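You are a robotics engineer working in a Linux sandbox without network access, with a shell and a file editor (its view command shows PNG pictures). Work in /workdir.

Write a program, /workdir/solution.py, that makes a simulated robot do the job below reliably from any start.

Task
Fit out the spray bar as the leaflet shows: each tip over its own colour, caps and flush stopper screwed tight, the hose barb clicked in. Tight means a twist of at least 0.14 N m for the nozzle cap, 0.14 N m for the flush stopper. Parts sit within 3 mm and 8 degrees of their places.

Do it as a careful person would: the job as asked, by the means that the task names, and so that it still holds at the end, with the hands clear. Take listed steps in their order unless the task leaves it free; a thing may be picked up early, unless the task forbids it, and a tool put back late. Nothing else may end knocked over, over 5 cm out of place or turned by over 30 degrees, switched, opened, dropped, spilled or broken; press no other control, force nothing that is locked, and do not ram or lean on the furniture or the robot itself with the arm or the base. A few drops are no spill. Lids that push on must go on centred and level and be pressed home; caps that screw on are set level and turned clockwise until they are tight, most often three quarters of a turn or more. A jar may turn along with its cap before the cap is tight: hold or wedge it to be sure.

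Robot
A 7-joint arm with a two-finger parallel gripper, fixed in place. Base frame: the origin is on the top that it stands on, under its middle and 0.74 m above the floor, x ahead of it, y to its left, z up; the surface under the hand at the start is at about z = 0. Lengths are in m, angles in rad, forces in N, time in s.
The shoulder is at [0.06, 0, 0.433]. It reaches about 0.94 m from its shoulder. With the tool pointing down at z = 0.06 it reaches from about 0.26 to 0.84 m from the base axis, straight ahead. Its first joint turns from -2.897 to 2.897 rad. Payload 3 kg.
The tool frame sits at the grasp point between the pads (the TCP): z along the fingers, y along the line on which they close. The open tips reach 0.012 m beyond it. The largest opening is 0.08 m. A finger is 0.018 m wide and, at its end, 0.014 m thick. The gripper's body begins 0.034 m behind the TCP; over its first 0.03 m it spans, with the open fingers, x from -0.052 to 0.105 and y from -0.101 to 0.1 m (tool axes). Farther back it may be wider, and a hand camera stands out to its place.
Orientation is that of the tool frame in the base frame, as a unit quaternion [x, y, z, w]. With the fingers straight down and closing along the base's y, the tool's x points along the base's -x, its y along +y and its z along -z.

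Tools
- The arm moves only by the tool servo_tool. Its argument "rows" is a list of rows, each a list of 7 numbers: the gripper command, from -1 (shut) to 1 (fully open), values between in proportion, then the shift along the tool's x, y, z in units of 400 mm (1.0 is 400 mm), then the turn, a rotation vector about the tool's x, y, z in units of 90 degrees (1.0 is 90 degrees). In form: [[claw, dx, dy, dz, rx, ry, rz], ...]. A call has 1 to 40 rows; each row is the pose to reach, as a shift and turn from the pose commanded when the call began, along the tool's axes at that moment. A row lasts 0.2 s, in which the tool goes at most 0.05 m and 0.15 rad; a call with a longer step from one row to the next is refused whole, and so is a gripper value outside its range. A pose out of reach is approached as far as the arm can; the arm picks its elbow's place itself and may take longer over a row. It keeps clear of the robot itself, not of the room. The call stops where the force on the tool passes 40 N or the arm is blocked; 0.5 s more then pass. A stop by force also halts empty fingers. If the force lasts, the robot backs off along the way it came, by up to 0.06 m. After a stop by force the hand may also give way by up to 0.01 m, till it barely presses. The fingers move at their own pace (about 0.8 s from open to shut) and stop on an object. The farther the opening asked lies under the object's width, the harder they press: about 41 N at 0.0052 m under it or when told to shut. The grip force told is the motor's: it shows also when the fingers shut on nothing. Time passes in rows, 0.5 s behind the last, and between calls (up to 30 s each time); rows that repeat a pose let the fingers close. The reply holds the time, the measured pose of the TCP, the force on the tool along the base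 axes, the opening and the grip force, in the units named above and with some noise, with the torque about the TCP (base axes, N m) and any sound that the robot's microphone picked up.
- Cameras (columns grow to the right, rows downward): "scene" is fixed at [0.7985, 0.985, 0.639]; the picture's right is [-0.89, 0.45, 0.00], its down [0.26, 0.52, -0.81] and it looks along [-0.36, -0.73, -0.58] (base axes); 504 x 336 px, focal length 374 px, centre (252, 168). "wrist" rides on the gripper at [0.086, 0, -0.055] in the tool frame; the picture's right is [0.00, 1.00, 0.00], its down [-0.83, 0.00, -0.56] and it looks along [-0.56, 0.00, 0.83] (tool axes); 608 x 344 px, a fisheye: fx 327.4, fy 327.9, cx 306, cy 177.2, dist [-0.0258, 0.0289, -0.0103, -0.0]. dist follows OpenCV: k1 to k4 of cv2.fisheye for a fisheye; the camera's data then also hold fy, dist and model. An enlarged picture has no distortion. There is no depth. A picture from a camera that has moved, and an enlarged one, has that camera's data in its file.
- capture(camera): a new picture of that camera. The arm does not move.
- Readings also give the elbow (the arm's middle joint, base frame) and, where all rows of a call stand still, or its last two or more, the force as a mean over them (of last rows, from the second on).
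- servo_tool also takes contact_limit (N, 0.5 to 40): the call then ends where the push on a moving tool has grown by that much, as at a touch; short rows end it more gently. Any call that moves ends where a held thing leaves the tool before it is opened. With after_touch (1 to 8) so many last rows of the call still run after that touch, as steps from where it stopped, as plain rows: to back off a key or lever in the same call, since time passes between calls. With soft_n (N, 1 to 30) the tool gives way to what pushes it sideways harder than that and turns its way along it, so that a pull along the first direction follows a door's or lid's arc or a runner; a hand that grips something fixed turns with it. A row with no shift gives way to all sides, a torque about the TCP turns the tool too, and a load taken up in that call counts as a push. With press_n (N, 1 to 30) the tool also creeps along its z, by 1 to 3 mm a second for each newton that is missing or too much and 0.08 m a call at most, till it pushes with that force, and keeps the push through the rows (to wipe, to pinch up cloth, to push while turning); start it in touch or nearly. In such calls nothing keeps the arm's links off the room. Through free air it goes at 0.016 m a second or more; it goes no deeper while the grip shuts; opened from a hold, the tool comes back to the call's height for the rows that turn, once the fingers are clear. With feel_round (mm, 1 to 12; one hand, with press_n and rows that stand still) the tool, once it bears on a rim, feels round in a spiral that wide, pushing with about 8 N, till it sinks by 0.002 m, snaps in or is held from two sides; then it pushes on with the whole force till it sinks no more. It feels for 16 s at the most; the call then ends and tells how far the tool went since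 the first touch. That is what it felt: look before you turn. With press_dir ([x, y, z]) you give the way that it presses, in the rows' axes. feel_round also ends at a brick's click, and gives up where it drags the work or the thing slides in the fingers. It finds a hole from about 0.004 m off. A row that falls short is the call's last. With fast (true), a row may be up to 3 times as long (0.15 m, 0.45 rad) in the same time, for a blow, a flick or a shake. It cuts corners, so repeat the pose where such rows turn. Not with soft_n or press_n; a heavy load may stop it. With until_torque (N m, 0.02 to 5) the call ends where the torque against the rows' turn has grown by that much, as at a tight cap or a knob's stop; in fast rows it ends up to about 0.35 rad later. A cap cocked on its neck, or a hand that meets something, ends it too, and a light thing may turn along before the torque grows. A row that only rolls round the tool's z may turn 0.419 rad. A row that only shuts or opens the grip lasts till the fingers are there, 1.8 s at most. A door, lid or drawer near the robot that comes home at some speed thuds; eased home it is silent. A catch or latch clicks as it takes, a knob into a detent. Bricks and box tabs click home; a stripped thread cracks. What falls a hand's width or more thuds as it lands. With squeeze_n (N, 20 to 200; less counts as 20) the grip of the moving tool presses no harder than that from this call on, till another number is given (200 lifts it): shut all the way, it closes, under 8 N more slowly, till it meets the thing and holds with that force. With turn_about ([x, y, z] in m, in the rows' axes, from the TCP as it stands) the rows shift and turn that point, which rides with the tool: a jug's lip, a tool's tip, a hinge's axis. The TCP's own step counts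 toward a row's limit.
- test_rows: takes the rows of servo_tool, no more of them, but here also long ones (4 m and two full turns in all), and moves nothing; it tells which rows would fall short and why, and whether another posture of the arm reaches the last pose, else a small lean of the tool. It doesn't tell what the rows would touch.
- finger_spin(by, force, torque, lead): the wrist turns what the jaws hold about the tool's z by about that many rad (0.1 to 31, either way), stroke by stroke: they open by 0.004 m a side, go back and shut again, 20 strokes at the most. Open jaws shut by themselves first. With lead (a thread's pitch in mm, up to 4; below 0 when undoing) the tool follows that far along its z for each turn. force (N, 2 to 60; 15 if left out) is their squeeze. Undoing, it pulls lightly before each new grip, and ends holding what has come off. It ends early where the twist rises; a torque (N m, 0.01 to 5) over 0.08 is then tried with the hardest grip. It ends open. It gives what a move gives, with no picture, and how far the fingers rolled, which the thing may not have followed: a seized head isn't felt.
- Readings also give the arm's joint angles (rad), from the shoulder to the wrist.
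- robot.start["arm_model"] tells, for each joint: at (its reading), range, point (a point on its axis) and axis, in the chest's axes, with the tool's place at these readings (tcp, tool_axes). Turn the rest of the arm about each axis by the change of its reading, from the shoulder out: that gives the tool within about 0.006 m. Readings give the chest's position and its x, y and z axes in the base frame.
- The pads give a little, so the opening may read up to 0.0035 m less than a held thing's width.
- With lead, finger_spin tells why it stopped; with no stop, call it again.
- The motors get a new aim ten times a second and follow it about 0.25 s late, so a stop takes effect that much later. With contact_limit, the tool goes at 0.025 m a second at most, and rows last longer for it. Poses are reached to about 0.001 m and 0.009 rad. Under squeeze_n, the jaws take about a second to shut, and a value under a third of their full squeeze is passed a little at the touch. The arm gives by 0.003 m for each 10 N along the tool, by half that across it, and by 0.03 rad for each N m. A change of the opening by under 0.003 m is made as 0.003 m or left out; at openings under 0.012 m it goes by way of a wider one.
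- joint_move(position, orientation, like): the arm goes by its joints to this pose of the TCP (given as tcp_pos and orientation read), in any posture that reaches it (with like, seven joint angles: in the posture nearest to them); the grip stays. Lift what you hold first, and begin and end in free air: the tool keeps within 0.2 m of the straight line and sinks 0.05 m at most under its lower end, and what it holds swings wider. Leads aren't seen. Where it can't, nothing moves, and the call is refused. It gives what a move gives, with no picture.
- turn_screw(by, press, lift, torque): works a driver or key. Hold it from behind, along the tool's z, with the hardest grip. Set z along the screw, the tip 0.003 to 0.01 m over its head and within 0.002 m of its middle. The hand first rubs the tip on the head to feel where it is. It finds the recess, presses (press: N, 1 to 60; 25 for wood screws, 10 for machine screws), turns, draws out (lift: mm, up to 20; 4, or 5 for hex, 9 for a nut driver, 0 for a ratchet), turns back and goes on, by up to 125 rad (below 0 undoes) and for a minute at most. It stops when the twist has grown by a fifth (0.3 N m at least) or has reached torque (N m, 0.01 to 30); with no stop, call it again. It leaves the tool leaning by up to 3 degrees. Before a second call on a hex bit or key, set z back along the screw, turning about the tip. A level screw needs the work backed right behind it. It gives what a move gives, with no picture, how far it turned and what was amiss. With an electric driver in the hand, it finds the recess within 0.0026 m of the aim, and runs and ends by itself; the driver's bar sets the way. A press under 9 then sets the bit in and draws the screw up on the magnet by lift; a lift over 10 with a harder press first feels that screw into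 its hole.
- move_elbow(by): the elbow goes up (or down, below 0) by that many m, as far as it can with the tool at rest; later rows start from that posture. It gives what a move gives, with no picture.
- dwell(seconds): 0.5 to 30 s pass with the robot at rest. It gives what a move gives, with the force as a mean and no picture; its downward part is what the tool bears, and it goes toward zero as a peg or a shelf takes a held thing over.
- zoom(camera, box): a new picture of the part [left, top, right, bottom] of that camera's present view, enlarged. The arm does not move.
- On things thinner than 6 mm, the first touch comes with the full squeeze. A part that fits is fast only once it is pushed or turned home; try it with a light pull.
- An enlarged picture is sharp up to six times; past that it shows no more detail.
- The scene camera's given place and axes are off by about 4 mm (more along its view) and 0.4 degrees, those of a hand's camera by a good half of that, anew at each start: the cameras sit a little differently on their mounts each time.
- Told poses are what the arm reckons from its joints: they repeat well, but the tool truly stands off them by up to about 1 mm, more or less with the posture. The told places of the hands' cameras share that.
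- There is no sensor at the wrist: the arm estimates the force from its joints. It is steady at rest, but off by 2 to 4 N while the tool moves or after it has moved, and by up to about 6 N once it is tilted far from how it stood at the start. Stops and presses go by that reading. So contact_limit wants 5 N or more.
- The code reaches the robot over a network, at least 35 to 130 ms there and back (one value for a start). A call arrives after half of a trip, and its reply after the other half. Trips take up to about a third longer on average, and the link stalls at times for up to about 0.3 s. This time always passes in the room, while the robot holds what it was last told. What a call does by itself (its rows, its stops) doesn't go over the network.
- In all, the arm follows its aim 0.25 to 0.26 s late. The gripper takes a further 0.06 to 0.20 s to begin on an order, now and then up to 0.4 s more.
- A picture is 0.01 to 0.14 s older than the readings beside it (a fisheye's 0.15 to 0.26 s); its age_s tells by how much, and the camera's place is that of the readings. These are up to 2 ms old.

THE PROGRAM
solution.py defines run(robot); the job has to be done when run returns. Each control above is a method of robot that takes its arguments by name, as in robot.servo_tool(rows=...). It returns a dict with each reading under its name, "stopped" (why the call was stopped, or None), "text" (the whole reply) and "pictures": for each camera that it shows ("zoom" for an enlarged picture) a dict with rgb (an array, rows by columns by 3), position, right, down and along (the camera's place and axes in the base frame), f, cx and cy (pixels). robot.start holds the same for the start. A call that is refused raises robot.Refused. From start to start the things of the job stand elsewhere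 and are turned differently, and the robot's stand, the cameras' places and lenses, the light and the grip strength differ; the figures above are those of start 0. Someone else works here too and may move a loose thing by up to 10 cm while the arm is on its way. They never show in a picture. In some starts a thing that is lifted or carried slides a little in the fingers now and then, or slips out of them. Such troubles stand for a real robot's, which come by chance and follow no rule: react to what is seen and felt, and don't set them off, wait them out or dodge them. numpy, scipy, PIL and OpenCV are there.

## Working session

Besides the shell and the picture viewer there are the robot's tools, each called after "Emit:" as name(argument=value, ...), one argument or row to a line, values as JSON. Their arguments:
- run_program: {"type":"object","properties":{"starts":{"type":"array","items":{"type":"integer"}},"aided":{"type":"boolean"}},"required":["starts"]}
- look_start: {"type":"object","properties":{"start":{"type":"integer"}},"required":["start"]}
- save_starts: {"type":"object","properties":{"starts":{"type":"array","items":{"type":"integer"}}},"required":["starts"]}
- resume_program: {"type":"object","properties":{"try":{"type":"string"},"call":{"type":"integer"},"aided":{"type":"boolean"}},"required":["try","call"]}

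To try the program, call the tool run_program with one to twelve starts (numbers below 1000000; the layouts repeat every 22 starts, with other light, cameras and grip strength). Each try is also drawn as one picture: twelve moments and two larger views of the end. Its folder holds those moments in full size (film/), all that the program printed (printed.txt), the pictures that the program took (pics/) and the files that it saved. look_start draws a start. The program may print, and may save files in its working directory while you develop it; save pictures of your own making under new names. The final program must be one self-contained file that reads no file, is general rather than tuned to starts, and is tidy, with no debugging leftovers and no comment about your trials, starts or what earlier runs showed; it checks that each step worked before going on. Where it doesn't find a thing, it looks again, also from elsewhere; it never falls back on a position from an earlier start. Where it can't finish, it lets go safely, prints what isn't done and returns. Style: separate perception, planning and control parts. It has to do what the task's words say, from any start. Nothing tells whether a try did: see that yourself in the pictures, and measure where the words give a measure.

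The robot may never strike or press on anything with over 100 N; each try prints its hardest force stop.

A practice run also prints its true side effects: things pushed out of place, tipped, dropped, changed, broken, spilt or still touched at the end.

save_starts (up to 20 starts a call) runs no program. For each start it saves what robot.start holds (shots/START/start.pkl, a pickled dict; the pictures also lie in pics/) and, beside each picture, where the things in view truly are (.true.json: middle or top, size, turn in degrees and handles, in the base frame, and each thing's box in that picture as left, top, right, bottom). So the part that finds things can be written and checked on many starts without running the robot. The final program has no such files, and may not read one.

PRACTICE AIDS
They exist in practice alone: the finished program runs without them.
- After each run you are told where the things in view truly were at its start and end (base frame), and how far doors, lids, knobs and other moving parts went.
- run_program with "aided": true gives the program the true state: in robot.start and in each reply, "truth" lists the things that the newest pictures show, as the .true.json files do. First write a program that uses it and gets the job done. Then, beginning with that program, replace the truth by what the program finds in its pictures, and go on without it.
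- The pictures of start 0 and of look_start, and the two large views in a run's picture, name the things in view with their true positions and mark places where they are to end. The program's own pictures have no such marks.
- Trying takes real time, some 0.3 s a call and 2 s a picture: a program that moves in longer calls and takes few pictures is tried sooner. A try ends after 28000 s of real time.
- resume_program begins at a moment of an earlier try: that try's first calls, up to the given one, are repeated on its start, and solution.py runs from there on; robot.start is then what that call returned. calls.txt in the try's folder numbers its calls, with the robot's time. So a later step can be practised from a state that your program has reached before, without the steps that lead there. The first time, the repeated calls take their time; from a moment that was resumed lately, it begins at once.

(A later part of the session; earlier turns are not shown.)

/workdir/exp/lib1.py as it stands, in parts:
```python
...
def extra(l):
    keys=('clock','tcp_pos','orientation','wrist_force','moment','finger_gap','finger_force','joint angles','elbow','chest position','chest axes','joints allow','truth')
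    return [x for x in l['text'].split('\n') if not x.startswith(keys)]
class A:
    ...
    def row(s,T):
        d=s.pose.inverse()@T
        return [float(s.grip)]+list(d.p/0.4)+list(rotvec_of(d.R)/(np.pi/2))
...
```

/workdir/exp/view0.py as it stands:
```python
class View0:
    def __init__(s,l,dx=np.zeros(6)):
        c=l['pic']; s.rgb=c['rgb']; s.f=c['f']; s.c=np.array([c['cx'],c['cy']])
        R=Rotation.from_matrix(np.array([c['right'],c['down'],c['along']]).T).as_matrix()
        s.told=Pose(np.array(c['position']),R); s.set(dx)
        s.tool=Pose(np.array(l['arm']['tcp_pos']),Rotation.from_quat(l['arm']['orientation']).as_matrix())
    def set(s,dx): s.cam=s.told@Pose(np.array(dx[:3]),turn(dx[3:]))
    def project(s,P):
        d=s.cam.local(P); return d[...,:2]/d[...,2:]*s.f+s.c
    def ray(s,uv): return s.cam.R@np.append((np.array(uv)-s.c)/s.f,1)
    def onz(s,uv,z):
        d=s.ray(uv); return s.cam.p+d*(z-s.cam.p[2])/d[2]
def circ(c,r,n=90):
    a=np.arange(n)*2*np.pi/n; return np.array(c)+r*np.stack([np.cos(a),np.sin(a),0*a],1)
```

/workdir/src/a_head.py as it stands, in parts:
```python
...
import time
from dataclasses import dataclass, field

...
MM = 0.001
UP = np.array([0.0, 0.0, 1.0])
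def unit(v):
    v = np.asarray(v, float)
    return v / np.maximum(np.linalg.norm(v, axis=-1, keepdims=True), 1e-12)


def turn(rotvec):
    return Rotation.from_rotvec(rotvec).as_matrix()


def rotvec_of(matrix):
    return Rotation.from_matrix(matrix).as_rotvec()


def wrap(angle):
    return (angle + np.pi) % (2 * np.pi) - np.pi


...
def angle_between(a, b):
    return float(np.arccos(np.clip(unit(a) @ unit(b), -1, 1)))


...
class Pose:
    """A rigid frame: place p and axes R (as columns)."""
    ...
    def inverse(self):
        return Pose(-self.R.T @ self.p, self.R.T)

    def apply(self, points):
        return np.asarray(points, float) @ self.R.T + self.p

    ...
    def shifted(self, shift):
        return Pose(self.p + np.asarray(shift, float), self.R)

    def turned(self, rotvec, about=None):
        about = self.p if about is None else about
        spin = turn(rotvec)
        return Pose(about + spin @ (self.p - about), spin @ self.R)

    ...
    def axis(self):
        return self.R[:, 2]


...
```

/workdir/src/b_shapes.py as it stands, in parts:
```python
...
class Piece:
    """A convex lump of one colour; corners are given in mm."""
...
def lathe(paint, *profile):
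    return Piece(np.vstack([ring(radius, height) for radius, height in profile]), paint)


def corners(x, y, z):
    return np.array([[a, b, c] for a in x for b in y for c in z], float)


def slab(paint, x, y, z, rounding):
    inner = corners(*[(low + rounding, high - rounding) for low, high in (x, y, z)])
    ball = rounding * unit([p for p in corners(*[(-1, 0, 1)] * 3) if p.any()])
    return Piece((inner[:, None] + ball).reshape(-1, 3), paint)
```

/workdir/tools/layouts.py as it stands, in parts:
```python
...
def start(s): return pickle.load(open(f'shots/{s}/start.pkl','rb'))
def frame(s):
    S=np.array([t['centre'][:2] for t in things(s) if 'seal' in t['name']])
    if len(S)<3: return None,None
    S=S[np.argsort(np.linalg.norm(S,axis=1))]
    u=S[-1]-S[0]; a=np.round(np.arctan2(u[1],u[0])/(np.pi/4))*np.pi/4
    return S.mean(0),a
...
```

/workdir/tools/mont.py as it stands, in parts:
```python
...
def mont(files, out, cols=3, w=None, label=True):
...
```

```bash
cd /workdir
export PYTHONPATH=$PYTHONPATH:.; cat > tools/data.py <<'E'
import glob,pickle
def runs(): return sorted(glob.glob('runs/013_start*')+glob.glob('runs/014_start*'),key=lambda r:int(r.split('start')[1]))
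def log(r): return pickle.load(open(r+'/log.pkl','rb'))
E
cat > /tmp/f.py <<'E'
exec(open('src/a_head.py').read()+open('exp/view0.py').read())
from tools.data import *
from tools.mont import mont
np.set_printoptions(precision=2,suppress=True,linewidth=170)
ims=[]
for r in runs():
    L=log(r); row=[]
    for key in('barb','stopper','seal','yellow','orange','port 0'):
        l=[l for l in L if key in l['tag']]
        row.append(cv2.resize(l[0]['pic']['rgb'][174:434,174:434,::-1],(130,130),interpolation=cv2.INTER_AREA) if l else np.zeros((130,130,3),np.uint8))
    ims.append(np.hstack(row))
    s=[l for l in L if l['tag']=='survey'][0]['pic']['rgb']; print(r[-2:],np.median(s.reshape(-1,3),0),end='; ')
mont(ims,'/tmp/m.png',2)
E
python3 /tmp/f.py
```

```text
44 [149. 141. 111.]; 45 [148. 127.  93.]; 46 [130. 119.  93.]; 47 [132. 125. 105.]; 48 [136. 127. 106.]; 49 [147. 137. 114.]; 50 [158. 140. 114.]; 51 [116. 111.  93.]; 52 [130. 118.  98.]; 53 [177. 172. 144.]; 54 [159. 151. 129.]; 55 [133. 127. 107.]; 56 [143. 135. 111.]; 57 [117. 112.  98.]; 58 [125. 117. 102.]; 59 [147. 134. 109.]; 60 [129. 117.  94.]; 61 [139. 131. 108.]; 62 [122. 114.  97.]; 63 [131. 126. 106.]; 64 [146. 137. 116.]; 65 [157. 139. 110.]; 
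```

View /tmp/m.png

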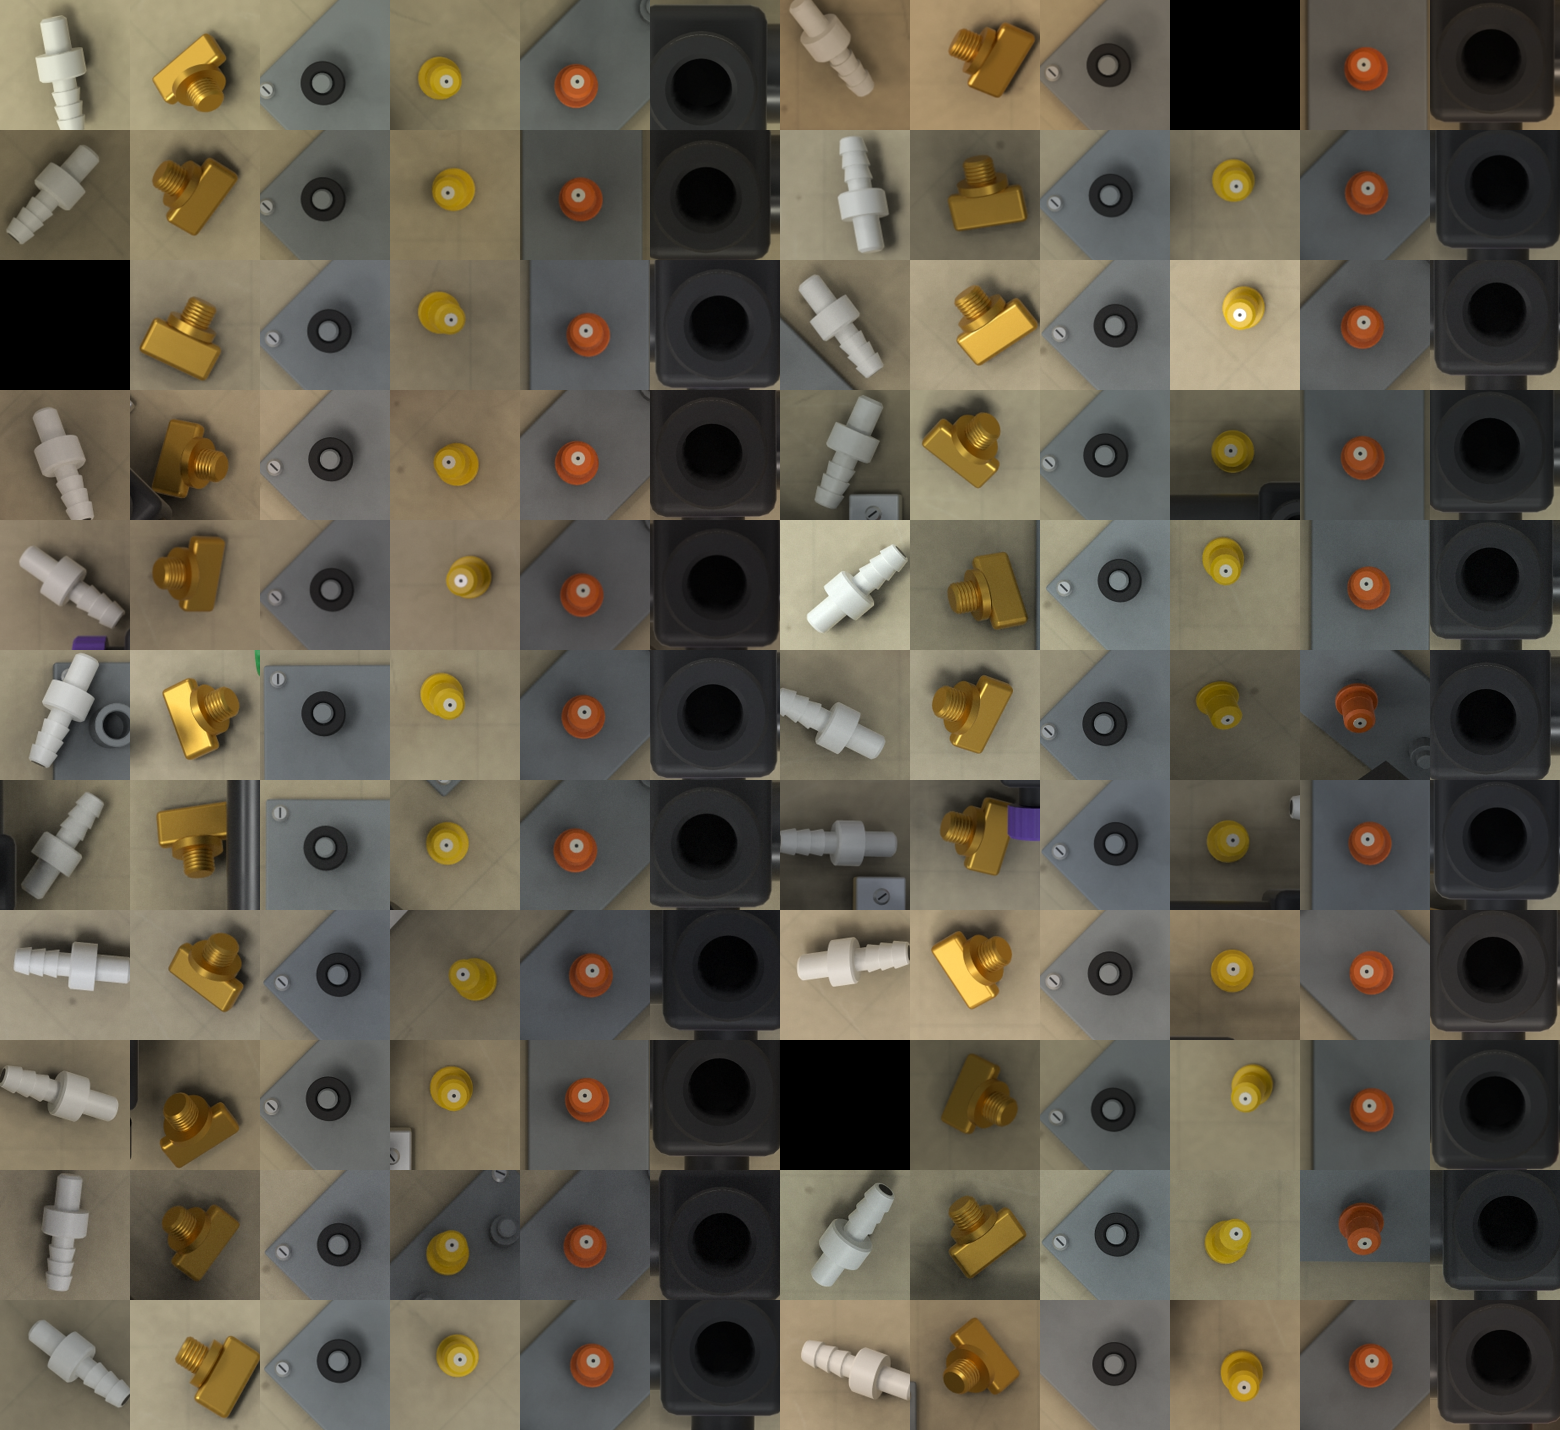

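```bash
cd /workdir && export PYTHONPATH=$PYTHONPATH:.; cat > /tmp/f.py <<'E'
exec(open('src/a_head.py').read()+open('exp/view0.py').read())
from tools.data import *
np.set_printoptions(precision=2,suppress=True,linewidth=170)
def feat(rgb):
    L=np.log(cv2.GaussianBlur(rgb,(0,0),1.0).astype(np.float32)+12)
    return np.stack([L[...,0]-L[...,1],(L[...,0]+L[...,1])/2-L[...,2],L.mean(-1)],-1)
S={}
for r in runs():
    L=log(r); 
    F=np.vstack([feat(l['pic']['rgb'])[::4,::4].reshape(-1,3) for l in L if l['tag']=='survey']); F=F[F[:,2]>4.2]
    m=np.median(F,0)
    for _ in range(5): m=np.median(F[np.linalg.norm(F[:,:2]-m[:2],axis=1)<0.05],0)
    print(r[-2:],m,end='; ')
    for l in L:
        if not any(k in l['tag'] for k in('nozzle','barb','seal','stopper')): continue
        v=View0(l); f=feat(v.rgb)-m
        T=[t for t in L[-1]['truth'] if t['name']==l['tag']]; t=min(T,key=lambda t:np.linalg.norm(v.project(np.array(t['centre']))-304)); c=v.project(np.array(t['centre'])); sc=v.f/np.linalg.norm(v.cam.p-t['centre'])*MM
        yy,xx=np.mgrid[:f.shape[0],:f.shape[1]]; d=np.hypot(xx-c[0],yy-c[1])/sc
        sel=d<(4 if 'barb' in l['tag'] else 8)
        p=f[sel]; name=l['tag']
        if 'seal' in name: 
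            S.setdefault('plate',[]).append(f[(d>13)&(d<15)][::10]); p=p[p[:,2]<np.percentile(p[:,2],35)]
        elif 'barb' not in name: p=p[np.linalg.norm(p[:,:2]-[0,-0.1],axis=1)>0.25]
        S.setdefault(name,[]).append(p[::max(1,len(p)//200)])
        if 'seal' not in name and 'orange' not in name: S.setdefault('table',[]).append(f[(d>26)&(d<30)][::150])
print()
im=np.full((800,900,3),255,np.uint8)
col={'plate':(120,120,120),'table':(100,170,190),'hose barb':(255,200,0),'rubber seal':(0,0,0),'flush stopper':(0,90,140),'yellow nozzle tip':(0,220,240),'orange nozzle tip':(0,120,255),'nozzle cap':(0,0,200),'green nozzle tip':(0,160,0),'purple nozzle tip':(160,0,120),'nozzle strainer':(220,60,0)}
for k,p in S.items():
    p=np.vstack(p); print(k,*np.percentile(p,[5,50,95],axis=0).T)
    for a in p[::2]: cv2.circle(im,(int(400+a[0]*280),int(480-a[1]*280)),1,col[k],-1)
for x in np.arange(-1,1.6,0.5): cv2.line(im,(int(400+x*280),0),(int(400+x*280),800),(200,200,200)); cv2.line(im,(0,int(480-x*280)),(900,int(480-x*280)),(200,200,200))
cv2.imwrite('/tmp/m.png',im)
E
python3 /tmp/f.py
```

```text
44 [0.06 0.25 4.99]; 45 [0.15 0.35 4.85]; 46 [0.08 0.28 4.78]; 47 [0.05 0.19 4.86]; 48 [0.07 0.2  4.88]; 49 [0.07 0.22 4.94]; 50 [0.11 0.26 4.91]; 51 [0.04 0.2  4.83]; 52 [0.1  0.23 4.81]; 53 [0.03 0.18 5.05]; 54 [0.06 0.18 5.02]; 55 [0.04 0.18 4.9 ]; 56 [0.06 0.21 4.91]; 57 [0.04 0.16 4.82]; 58 [0.06 0.17 4.85]; 59 [0.1  0.25 4.93]; 60 [0.09 0.24 4.81]; 61 [0.05 0.21 4.85]; 62 [0.07 0.19 4.83]; 63 [0.03 0.18 5.  ]; 64 [0.05 0.19 4.94]; 65 [0.11 0.27 4.91]; 
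nozzle strainer [-0.69 -0.52 -0.19] [-1.12 -0.98 -0.5 ] [-0.8  -0.47 -0.13]
table [-0.05  0.    0.03] [-0.19 -0.    0.02] [-0.52 -0.07  0.18]
purple nozzle tip [0.11 0.2  0.25] [-0.75 -0.69 -0.47] [-0.92 -0.52 -0.23]
nozzle cap [0.23 0.72 0.96] [0.03 0.26 0.35] [-2.05 -0.66 -0.09]
hose barb [-0.07 -0.06 -0.04] [-0.19 -0.17 -0.13] [-0.13  0.2   0.49]
flush stopper [0.15 0.19 0.38] [0.63 0.73 1.35] [-1.01 -0.49  0.12]
yellow nozzle tip [0.07 0.13 0.16] [0.4  1.11 1.56] [-0.72 -0.36  0.05]
plate [-0.11 -0.1  -0.09] [-0.24 -0.23 -0.22] [-0.52 -0.17 -0.07]
rubber seal [-0.1  -0.07 -0.05] [-0.24 -0.21 -0.19] [-1.47 -1.07 -0.95]
green nozzle tip [-0.92 -0.75 -0.41] [-0.1  -0.07  0.04] [-0.91 -0.62 -0.16]
orange nozzle tip [0.35 0.59 0.63] [0.27 0.71 0.9 ] [-0.87 -0.54 -0.32]
```

View /tmp/m.png

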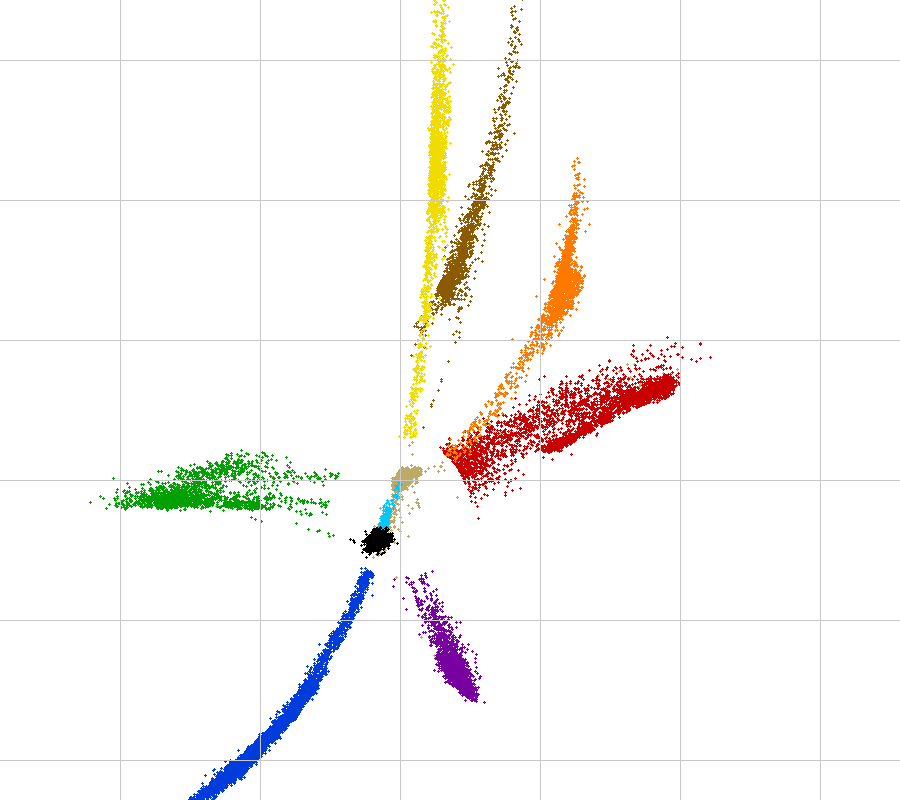

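```bash
cd /workdir && cat >> src/b_shapes.py <<'E'


@dataclass(frozen=True)
class Hold:
    """Where the pads may take a part (mm, along its axis from its lower end)."""
    middle: float            # the pads' place when the part lies
    lowest: float            # the finger tips' place when it stands
    width: float
    across: tuple = None     # the line on which the pads close, and its leeway; None: any
    fits: bool = True        # whether the part can be fitted while held so


@dataclass(frozen=True, eq=False)
class Kind:
    """A sort of part. Its frame lies in its lower end, with z along its axis."""
    name: str
    paint: str
    pieces: tuple
    rests: tuple             # tilt and spin (degrees) in which it lies still
    holds: tuple
    winged: bool = False

    @cached_property
    def points(self):
        return np.vstack([piece.points for piece in self.pieces])

    @cached_property
    def centre(self):
        return UP * self.points[:, 2].max() / 2

    @cached_property
    def size(self):
        return float(np.linalg.norm(self.points - self.centre, axis=1).max())

    def resting(self, place, R):
        """The pose with these axes whose middle is over the place and whose lowest point is level with it."""
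        middle = R @ self.centre
        return Pose(np.asarray(place) - [middle[0], middle[1], (self.points @ R[2]).min()], R)


def tip_kind(paint):
    return Kind(f"{paint} tip", paint,
                (lathe(paint, (8.5, 0), (8.5, 2.2)), lathe(paint, (6.2, 2.2), (6.2, 13.8), (5.1, 15))),
                ((0, 0), (101, 0), (180, 0)), (Hold(10, 4.5, 12.4),))


STRAINER = Kind("strainer", "blue",
                (lathe("blue", (4.7, 0), (5.3, 0.6), (5.3, 3)), lathe(None, (5.3, 3), (5.3, 23.2)),
                 lathe("blue", (8.5, 23.2), (8.5, 26)), lathe("blue", (3.9, 26), (3.9, 32.5), (3.4, 33))),
                ((0, 0), (82, 0)), (Hold(27, 27, 7.8),))
SEAL = Kind("seal", "black", (lathe("black", (8.5, 0), (8.5, 2.6)),), ((0, 0),), (Hold(1.3, -1.5, 17),))
TIPS = {paint: tip_kind(paint) for paint in ("yellow", "purple", "green", "orange")}
CAP = Kind("cap", "red",
           (lathe("red", (14.9, 0), (14.9, 19.2), (14.1, 20)), slab("red", (-21.8, 21.8), (-2.5, 2.5), (3, 19), 1.2)),
           ((0, 0), (180, 0), (90, 37), (90, 0), (90, -37)), (Hold(10, 5, 30, (90, 28)),), winged=True)
BARB = Kind("hose barb", "white",
            (lathe("white", (4.2, 0), (4.9, 0.8), (4.9, 14)), lathe("white", (9, 14), (9, 24)),
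             lathe("white", (4.2, 24), (4.2, 46)), lathe("white", (5.5, 29), (4.2, 34.5)),
             lathe("white", (5.5, 34.5), (4.2, 40)), lathe("white", (5.5, 40), (4.2, 46))),
            ((90, 0), (0, 0)), (Hold(22, 15, 18),))
STOPPER = Kind("flush stopper", "brass",
               (lathe("brass", (5, 0), (5.85, 0.9), (5.85, 9)), lathe("brass", (10, 9), (10, 13)),
                slab("brass", (-15, 15), (-3, 3), (13, 28), 2)),
               ((114, 0), (0, 0)), (Hold(21, 15, 30, (0, 0)),), winged=True)
KINDS = (STRAINER, SEAL, *TIPS.values(), CAP, BARB, STOPPER)


@dataclass(eq=False)
class Thing:
    kind: Kind
    pose: Pose
    match: float = 1.0       # how well the pictures bore it out, from 0 to 1

    @property
    def middle(self):
        return self.pose.apply(self.kind.centre)

    @property
    def floor(self):
        return float(self.pose.apply(self.kind.points)[:, 2].min())

    @property
    def solids(self):
        return [(piece, self.pose) for piece in self.kind.pieces]


@dataclass(frozen=True)
class Port:
    """An opening on top of the bar (mm): its place along the bar, its rim's height, its bore."""
    name: str
    along: float
    top: float
    bore: float


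NOZZLES = (Port("first nozzle", -90, 77.2, 6), Port("middle nozzle", 0, 77.2, 6), Port("third nozzle", 90, 77.2, 6))
FLUSH, INLET = Port("FLUSH", -168, 64, 6.1), Port("IN", 168, 64, 5)
PORTS = (FLUSH, *NOZZLES, INLET)
CHAMFER = 1.2
KNOB = np.array([0, 33, 33]) * MM

# The bar's frame lies on the table under the middle nozzle, x towards IN, y towards the knobs.
# Its lumps are boxes: x, y and z from and to, in mm.
BAR_BOXES = (
    [((-204, 204), (-14, 14), (18, 47))]
    + [((p.along - 16, p.along + 16), (-16, 16), (16, 52)) for p in PORTS]
    + [((p.along - 12, p.along + 12), (-12, 12), (50, p.top)) for p in PORTS]
    + [((p.along - 12, p.along + 12), (14, 41), (21, 45)) for p in NOZZLES]
    + [((x - 9, x + 9), (-18, 18), (0, 53)) for x in (-125, 125)]
    + [((x - 9, x + 9), (-37, 37), (0, 5)) for x in (-125, 125)])
BAR_PIECES = [Piece(corners(*box), None) for box in BAR_BOXES]

# The leaflet's frame lies under the middle of its lower edge, y towards the reader.
LEAFLET_HALF, LEAFLET_DEPTH, LEAFLET_HEIGHT = 0.21, 0.188, 0.265
LEAFLET = Piece(np.vstack([corners((-210, 210), (0, -190), (0,)), corners((-210, 210), (-185, -193), (265,))]), None)

# One finger in the tool's axes, from its pad's face outwards.
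FINGER = Piece(np.vstack([corners((-9.3, 9.3), (0, 15), (9.5, -9.5)),
                          corners((-11, 11), (6, 27), (-22, -45))]), None)
FINGER_REACH = 0.0105
E
sed -i 's/^from dataclasses import dataclass, field/from dataclasses import dataclass\nfrom functools import cached_property/' src/a_head.py
cat > src/c_see.py <<'E'


# ---------------------------------------------------------------------------- perception

# Colours are judged against the table's: hue (degrees, from red over yellow) and its leeway.
HUES = {"red": (15, 27), "orange": (55, 13), "brass": (80, 13), "yellow": (80, 13),
        "green": (180, 35), "blue": (243, 24), "purple": (292, 22)}


def soft(x):
    return np.clip(0.5 + 0.5 * x, 0, 1)


def tones(rgb):
    """Redness, yellowness and lightness of each pixel, as logarithms."""
    r, g, b = cv2.split(np.log(cv2.GaussianBlur(rgb.astype(np.float32), (0, 0), 0.8) + 12))
    return cv2.merge([r - g, (r + g) / 2 - b, (r + g + b) / 3])


def sample(image, pixels):
    """The image's values at the pixels; zero outside it."""
    grid = np.asarray(pixels, np.float32).reshape(-1, 2)
    rows = np.resize(grid, (len(grid) // 1000 + 1, 1000, 2)) if len(grid) else np.zeros((1, 1, 2), np.float32)
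    values = cv2.remap(image, rows, None, cv2.INTER_LINEAR)
    return values.reshape(-1, *image.shape[2:])[:len(grid)].reshape(*np.shape(pixels)[:-1], *image.shape[2:])


class Eye:
    """The hand's camera: where it sits on the tool, and how it sees the table's colour."""

    def __init__(self, start):
        picture = start["pictures"]["wrist"]
        axes = Rotation.from_matrix(np.array([picture[k] for k in ("right", "down", "along")]).T).as_matrix()
        self.told = tool_pose(start).inverse() @ Pose(np.array(picture["position"]), axes)
        self.mount = self.told
        self.f, self.centre = picture["f"], np.array([picture["cx"], picture["cy"]])
        self.frame = np.array(picture["rgb"].shape[1::-1])
        self.table = np.array([0.07, 0.22, 4.9], np.float32)

    def learn_table(self, views):
        values = np.vstack([tones(view.rgb)[::4, ::4].reshape(-1, 3) for view in views])
        tan = (values[:, 1] > 0.1) & (np.abs(values[:, 0] - 0.08) < 0.14) & (values[:, 2] > 4)
        for _ in range(6):
            if tan.sum() > 100:
                self.table = np.median(values[tan], axis=0)
            tan = (np.linalg.norm(values[:, :2] - self.table[:2], axis=1) < 0.05) & (values[:, 2] > 4)

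    def box(self, tool, target, half):
        """The part of the picture that shows the target and what lies within half of it."""
        way = (tool @ self.mount).local(target)
        middle = self.centre + self.f * angle_between(way, UP) * unit(way[:2])
        size = np.clip(self.f * np.arctan(half / np.linalg.norm(way)), 40, self.frame[1] / 2)
        middle = np.clip(middle, size, self.frame - size)
        return [float(v) for v in (*(middle - size), *(middle + size))]


class View:
    """An enlarged picture from the hand, with the tool's pose and opening when it was taken."""

    def __init__(self, picture, tool, gap, eye):
        self.rgb, self.f = np.asarray(picture["rgb"]), picture["f"]
        self.centre = np.array([picture["cx"], picture["cy"]])
        self.frame = np.array(self.rgb.shape[1::-1])
        self.tool, self.gap, self.eye = tool, gap, eye
        self._evidence = {}

    @property
    def camera(self):
        return self.tool @ self.eye.mount

    def project(self, points):
        local = self.camera.local(points)
        return local[..., :2] / np.maximum(local[..., 2:], 0.01) * self.f + self.centre

    def rays(self, pixels):
        way = (np.asarray(pixels, float) - self.centre) / self.f
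        return unit(np.concatenate([way, np.ones_like(way[..., :1])], -1) @ self.camera.R.T)

    def on_level(self, pixels, height):
        rays, origin = self.rays(pixels), self.camera.p
        return origin + rays * (height - origin[2]) / np.minimum(rays[..., 2:], -0.05)

    def scale(self, point):
        """Pixels for each metre at that point."""
        return self.f / max(self.camera.local(point)[2], 0.02)

    def holds(self, pixels, margin=0):
        return np.all((pixels >= margin) & (pixels < self.frame - 1 - margin), axis=-1)

    @property
    def fingers(self):
        mirror = np.diag([-1.0, -1.0, 1.0])
        return [(FINGER, self.tool @ Pose(R @ [0, self.gap / 2, 0], R)) for R in (np.eye(3), mirror)]

    def cover(self, solids, grow=0):
        """The pixels that the solids take up, grown by so many pixels."""
        mask = np.zeros(self.rgb.shape[:2], np.uint8)
        for piece, pose in solids:
            pixels = np.clip(self.project(pose.apply(piece.points)), -2e4, 2e4)
            cv2.fillConvexPoly(mask, cv2.convexHull(np.round(pixels).astype(np.int32)), 1)
        return cv2.dilate(mask, np.ones((2 * int(grow) + 1,) * 2, np.uint8)) > 0

    @cached_property
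    def tone(self):
        return tones(self.rgb) - self.eye.table

    @cached_property
    def backdrop(self):
        """The lightness of what lies round each pixel, within some 4 cm."""
        width = int(np.clip(9 * self.frame[0] / (0.07 * self.scale(self.on_level(self.frame / 2, 0))), 12, 150))
        small = cv2.resize(self.tone[..., 2], (width, width), interpolation=cv2.INTER_AREA)
        return cv2.resize(ndimage.percentile_filter(small, 60, size=9, mode="reflect"), tuple(self.frame))

    def evidence(self, paint):
        """How much each pixel looks like that paint, from 0 to 1."""
        if paint not in self._evidence:
            self._evidence[paint] = self._judge(paint).astype(np.float32)
        return self._evidence[paint]

    def _judge(self, paint):
        red, yellow, light = cv2.split(self.tone)
        if paint in HUES:
            hue, leeway = np.radians(HUES[paint])
            off = np.abs(wrap(np.arctan2(yellow + 0.1, red + 0.04) - hue))
            return soft((np.hypot(red + 0.04, yellow + 0.1) - 0.38) / 0.1) * soft((leeway - off) / 0.08)
        if paint == "table":
            return soft((0.075 - np.hypot(red, yellow - 0.05 * np.minimum(light, 0))) / 0.03) * soft((light + 1.1) / 0.1)
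        grey = soft((0.12 - np.hypot(red + 0.07, (yellow + 0.18) / 2)) / 0.03)
        if paint == "white":
            lift = light - self.backdrop
            return grey * soft((-0.085 - yellow) / 0.03) * soft((yellow + 0.205) / 0.04 + lift / 0.2)
        if paint == "black":
            return grey * soft((self.backdrop - light - 0.45) / 0.15)
        return grey * soft((-0.65 - light) / 0.15)


def outline(view, thing, others):
    """Points on the part of a thing's outline that shows, with their pixels and outward normals."""
    step, origin = 0.7 * MM * view.scale(thing.middle), view.camera.p
    found = []
    for piece in (p for p in thing.kind.pieces if p.paint):
        points = thing.pose.apply(piece.points)
        pixels = view.project(points)
        order = cv2.convexHull(pixels.astype(np.float32), returnPoints=False)[:, 0]
        order = np.append(order, order[0])
        sides = np.diff(pixels[order], axis=0)
        run = np.append(0, np.cumsum(np.linalg.norm(sides, axis=1)))
        at = np.arange(step / 2, run[-1], max(step, 1.5))
        along = unit(sides[np.searchsorted(run, at) - 1])
        points = np.stack([np.interp(at, run, c) for c in points[order].T], 1)
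        found.append((points, np.stack([along[:, 1], -along[:, 0]], 1), np.full(len(at), id(piece))))
    points, normals, owner = (np.concatenate(column) for column in zip(*found))
    pixels, depth = view.project(points), np.linalg.norm(points - origin, axis=1)
    outside, inside = view.rays(pixels + 0.4 * step * normals), view.rays(pixels - 0.4 * step * normals)
    shown = view.holds(pixels, 6)
    for piece, pose in thing.solids + list(others):
        entry = piece.entry(pose.local(origin), outside @ pose.R)
        limit = np.inf if piece.paint == thing.kind.paint else depth
        shown &= (entry >= limit) | (owner == id(piece))
    for piece, pose in view.fingers:
        for rays in (outside, inside):
            shown &= np.isinf(piece.entry(pose.local(origin), rays @ pose.R))
    return points[shown], pixels[shown], normals[shown]


def find_edges(view, paint, pixels, normals, reach):
    """How far outward of each pixel the paint ends, within reach, and how clear that edge is."""
    width = 3
    steps = np.arange(-int(reach) - 2 * width, int(reach) + 2 * width + 1)
    lines = pixels[:, None] + steps[:, None] * normals[:, None]
    tone = sample(view.tone, lines)
    profile = -tone[..., 2] / 0.6 if paint in ("black", "bore") else sample(view.evidence(paint), lines)
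    drop = ndimage.correlate1d(profile, np.r_[np.ones(width), 0, -np.ones(width)] / width, axis=1)
    drop = np.where(view.holds(lines, width + 1), drop, 0)[:, 2 * width:-2 * width]
    near = np.exp(-0.5 * (steps[2 * width:-2 * width] / max(reach, 1)) ** 2)
    rows, best = np.arange(len(pixels)), np.argmax(drop * near, axis=1)
    colour = sample(view.rgb.astype(np.float32), lines)
    change = np.linalg.norm(ndimage.gaussian_filter1d(colour, 0.8, axis=1, order=1), axis=2)
    window = best[:, None] + 2 * width + np.arange(-width, width + 1)
    peak = window[rows, np.argmax(change[rows[:, None], window] * np.hanning(2 * width + 7)[3:-3], axis=1)]
    a, b, c = (change[rows, peak + k] for k in (-1, 0, 1))
    shift = np.clip(0.5 * (a - c) / np.minimum(a - 2 * b + c, -1e-6), -0.5, 0.5)
    return steps[peak] + shift, soft((drop[rows, best] - 0.3) / 0.15)


def fit(view, thing, spread, axes=np.eye(3), others=(), reach=3 * MM):
    """Moves a thing till its outline lies on the picture's edges.

    spread tells how far its middle (m) and its turn (rad) may be off, along and about the axes.
    """
    kind, pose, match = thing.kind, thing.pose, 0.0
    stiffness = np.diag(np.append(1 / np.square(spread), (0.03 * MM) ** -2))
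    stiffness[:3, :3], stiffness[3:6, 3:6] = (axes @ s @ axes.T for s in (stiffness[:3, :3], stiffness[3:6, 3:6]))
    scale = view.scale(thing.middle)
    for span in np.geomspace(reach, 0.4 * MM, 7):
        now = Thing(kind, pose)
        points, pixels, normals = outline(view, now, others)
        if len(points) < 12:
            return Thing(kind, pose, 0.0)
        offsets, clear = find_edges(view, kind.paint, pixels, normals, max(span * scale, 2))
        local = view.camera.local(points)
        slope = np.column_stack([normals, -np.sum(normals * local[:, :2], 1) / local[:, 2]]) @ view.camera.R.T
        offsets = offsets * local[:, 2] / view.f
        J = np.column_stack([slope, np.cross(points - now.middle, slope), np.ones(len(points))])
        drift = np.concatenate([now.middle - thing.middle, rotvec_of(pose.R @ thing.pose.R.T), [0]])
        move, tolerance = np.zeros(7), max(span / 3, 0.8 / scale)
        for _ in range(5):
            weight = clear / (1 + ((offsets - J @ move) / tolerance) ** 2) ** 2 / max(tolerance, 0.2 * MM) ** 2
            move = np.linalg.solve(J.T @ (J * weight[:, None]) + stiffness, J.T @ (weight * offsets) - stiffness @ drift)
        pose = pose.turned(move[3:6], now.middle).shifted(move[:3])
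        match = float(np.mean(clear * (np.abs(offsets - J @ move) < max(0.3 * MM, 1.2 / scale))))
    return Thing(kind, pose, match)


def search(view, kind, poses, reach, hidden=None):
    """The one of the poses that, slid level by up to reach, covers the kind's paint best."""
    middle = poses[0].apply(kind.centre)
    zoom = min(1.0, 1.6 / MM / view.scale(middle))
    half, slide = (int(np.ceil(zoom * view.scale(middle) * 1.2 * d)) for d in (kind.size + 3 * MM, reach))
    corner = zoom * view.project(middle) - half
    warp = np.column_stack([zoom * np.eye(2), slide - corner])
    evidence = view.evidence(kind.paint)
    if kind is SEAL:
        evidence = np.maximum(evidence, small_holes(evidence > 0.5, (6 * MM * view.scale(middle)) ** 2 * np.pi))
    seen = ~view.cover(view.fingers) if hidden is None else ~(hidden | view.cover(view.fingers))
    vote = cv2.warpAffine(cv2.GaussianBlur((2 * evidence - 1) * seen, (0, 0), 0.4 / zoom), warp, (2 * (half + slide) + 1,) * 2)
    best = (-np.inf,)
    for pose in poses:
        mask = np.zeros((2 * half + 1,) * 2, np.uint8)
        for piece in sorted(kind.pieces, key=lambda p: -np.linalg.norm(pose.apply(p.points.mean(0)) - view.camera.p)):
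            pixels = zoom * view.project(pose.apply(piece.points)) - corner
            cv2.fillConvexPoly(mask, cv2.convexHull(np.round(16 * pixels).astype(np.int32)), int(bool(piece.paint)), shift=4)
        _, score, _, at = cv2.minMaxLoc(cv2.matchTemplate(vote, mask.astype(np.float32), cv2.TM_CCORR))
        best = max(best, (score, pose, mask, at), key=lambda b: b[0])
    _, pose, mask, (u, v) = best
    patch = vote[v:v + 2 * half + 1, u:u + 2 * half + 1]
    near = cv2.dilate(mask, np.ones((2 * int(3 * MM * zoom * view.scale(middle)) + 1,) * 2, np.uint8)) > 0
    both, inside = np.sum((patch > 0) & (mask > 0)), mask > 0
    either = both + np.sum((patch < 0) & inside) + np.sum((patch > 0) & near & ~inside) + 0.3 * np.sum((patch == 0) & inside)
    old = pose.apply(kind.centre)
    new = view.on_level(view.project(old) + (np.array([u, v]) - slide) / zoom, old[2])
    return Thing(kind, pose.shifted(new - old), both / max(either, 1))


def small_holes(mask, area):
    _, labels, stats, _ = cv2.connectedComponentsWithStats((~mask).astype(np.uint8), connectivity=4)
    return ((stats[:, cv2.CC_STAT_AREA] < area)[labels] & ~mask).astype(np.float32)


def resting_poses(kind, place):
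    poses = []
    for tilt, spin in np.radians(kind.rests):
        upright = abs(np.sin(tilt)) < 0.1
        for yaw in np.radians(np.arange(0, (180 if kind.winged else 1) if upright else 360, 12)):
            poses.append(kind.resting(place, turn(yaw * UP) @ turn([tilt, 0, 0]) @ turn(spin * UP)))
    return poses
E
python3 - <<'E'
s=open('/workdir/src/a_head.py').read()
s+='''

def tool_pose(reading):
    return Pose(np.array(reading["tcp_pos"]), Rotation.from_quat(reading["orientation"]).as_matrix())
'''
open('/workdir/src/a_head.py','w').write(s)
E
cat > tools/dev.py <<'E'
"""exec'd by the offline scripts: loads src and adds drawing helpers"""
import glob,pickle,sys,time
for _f in sorted(glob.glob('src/[a-z]_*.py')): exec(compile(open(_f).read(),_f,'exec'))
from tools.data import *
from tools.mont import mont
np.set_printoptions(precision=4,suppress=True,linewidth=170)
def view_of(l,eye): return View(l['pic'],tool_pose(l['arm']),l['arm']['finger_gap'],eye)
def bgr(v): return np.ascontiguousarray(v.rgb[...,::-1])
def draw_solids(im,v,solids,c=(0,255,0)):
    for piece,pose in solids:
        cv2.polylines(im,[cv2.convexHull(np.round(np.clip(v.project(pose.apply(piece.points)),-1e4,1e4)*16).astype(np.int32))],True,c,1,cv2.LINE_AA,4)
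    return im
def draw_thing(im,v,t,c=(0,255,0),others=()):
    _,px,_=outline(v,t,others)
    for p in px: cv2.circle(im,tuple(np.round(p*16).astype(int)),10,c,-1,cv2.LINE_AA,4)
    return im
def crop(im,c,h,out=None):
    o=out or 2*h; z=o/(2*h)
    return cv2.warpAffine(im,np.array([[z,0,o/2-z*c[0]],[0,z,o/2-z*c[1]]]),(o,o),flags=cv2.INTER_CUBIC)
def label(im,t,row=0): cv2.putText(im,t,(3,13+14*row),0,0.45,(0,255,255),1); return im
def tilt_of(p): return np.degrees(angle_between(p.axis,UP))
E
export PYTHONPATH=$PYTHONPATH:.; cat > /tmp/f.py <<'E'
exec(open('tools/dev.py').read())
K={'nozzle strainer':STRAINER,'rubber seal':SEAL,'nozzle cap':CAP,'hose barb':BARB,'flush stopper':STOPPER,**{p+' nozzle tip':k for p,k in TIPS.items()}}
ims=[];res={}
for r in runs():
    L=log(r); eye=Eye(L[-1]['start']); eye.learn_table([view_of(l,eye) for l in L if l['tag']=='survey'][:1])
    for l in L:
        if l['tag'] not in K: continue
        v=view_of(l,eye); k=K[l['tag']]
        t=min([t for t in L[-1]['truth'] if t['name']==l['tag']],key=lambda t:np.linalg.norm(v.project(np.array(t['centre']))-304))
        fl=t['foot_top_z'][0] if t['tilt']==0 else 0
        t0=time.time(); s=search(v,k,resting_poses(k,[*t['centre'][:2],fl]),0.015); t1=time.time()
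        f=fit(v,s,[0.005,0.005,0.002,0.1,0.1,0.2]); t2=time.time()
        res.setdefault(k.name,[]).append([s.match,f.match,tilt_of(f.pose)-t['tilt'],(f.floor-fl)*1000,t1-t0,t2-t1])
        if f.match<0.8 or s.match<0.75 or abs(tilt_of(f.pose)-t['tilt'])>5:
            ims.append(label(crop(draw_thing(bgr(v),v,f),v.project(f.middle),150,220),'%s %.2f %.2f %.0f/%d'%(r[-2:],s.match,f.match,tilt_of(f.pose),t['tilt'])))
for k,x in res.items(): print(k,len(x),*np.round(np.percentile(x,[0,50,100],axis=0).T,2))
print(len(ims)); mont(ims[:42],'/tmp/m.png',7)
E
python3 /tmp/f.py
```

```text
strainer 61 [0.63 0.82 0.91] [0.61 0.9  1.  ] [-6.5   0.73  6.11] [-3.4  -0.97  2.19] [0.05 0.06 0.08] [0.02 0.02 0.03]
purple tip 21 [0.74 0.79 0.84] [0.81 1.   1.  ] [0.11 0.45 4.78] [-2.59 -0.23  2.65] [0.02 0.02 0.03] [0.01 0.02 0.02]
cap 64 [0.72 0.84 0.93] [0.76 0.9  0.98] [  0.01   1.16 179.91] [-2.47  1.24  4.67] [0.14 0.17 0.19] [0.02 0.02 0.03]
hose barb 20 [0.78 0.85 0.93] [0.67 0.83 0.95] [-1.73  0.07  7.36] [-4.23  0.36  2.84] [0.05 0.06 0.07] [0.03 0.03 0.03]
flush stopper 22 [0.87 0.93 0.96] [0.81 0.97 0.99] [-3.94  0.8   6.89] [-4.05 -0.28  3.64] [0.06 0.07 0.08] [0.02 0.02 0.03]
yellow tip 21 [0.84 0.88 0.9 ] [0.99 1.   1.  ] [0.31 1.03 3.49] [-2.34 -0.56  1.12] [0.02 0.03 0.03] [0.01 0.02 0.02]
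seal 22 [0.83 0.87 0.92] [1. 1. 1.] [0.73 1.52 4.42] [-3.54 -0.03  2.87] [0.01 0.02 0.03] [0.01 0.01 0.02]
green tip 22 [0.77 0.81 0.84] [0.94 0.99 1.  ] [0.09 0.62 4.24] [-2.94 -0.41  1.05] [0.02 0.03 0.04] [0.01 0.02 0.02]
orange tip 22 [0.8  0.83 0.86] [0.97 1.   1.  ] [0.89 2.73 6.75] [-2.96 -0.21  2.19] [0.02 0.02 0.04] [0.01 0.02 0.03]
37
```

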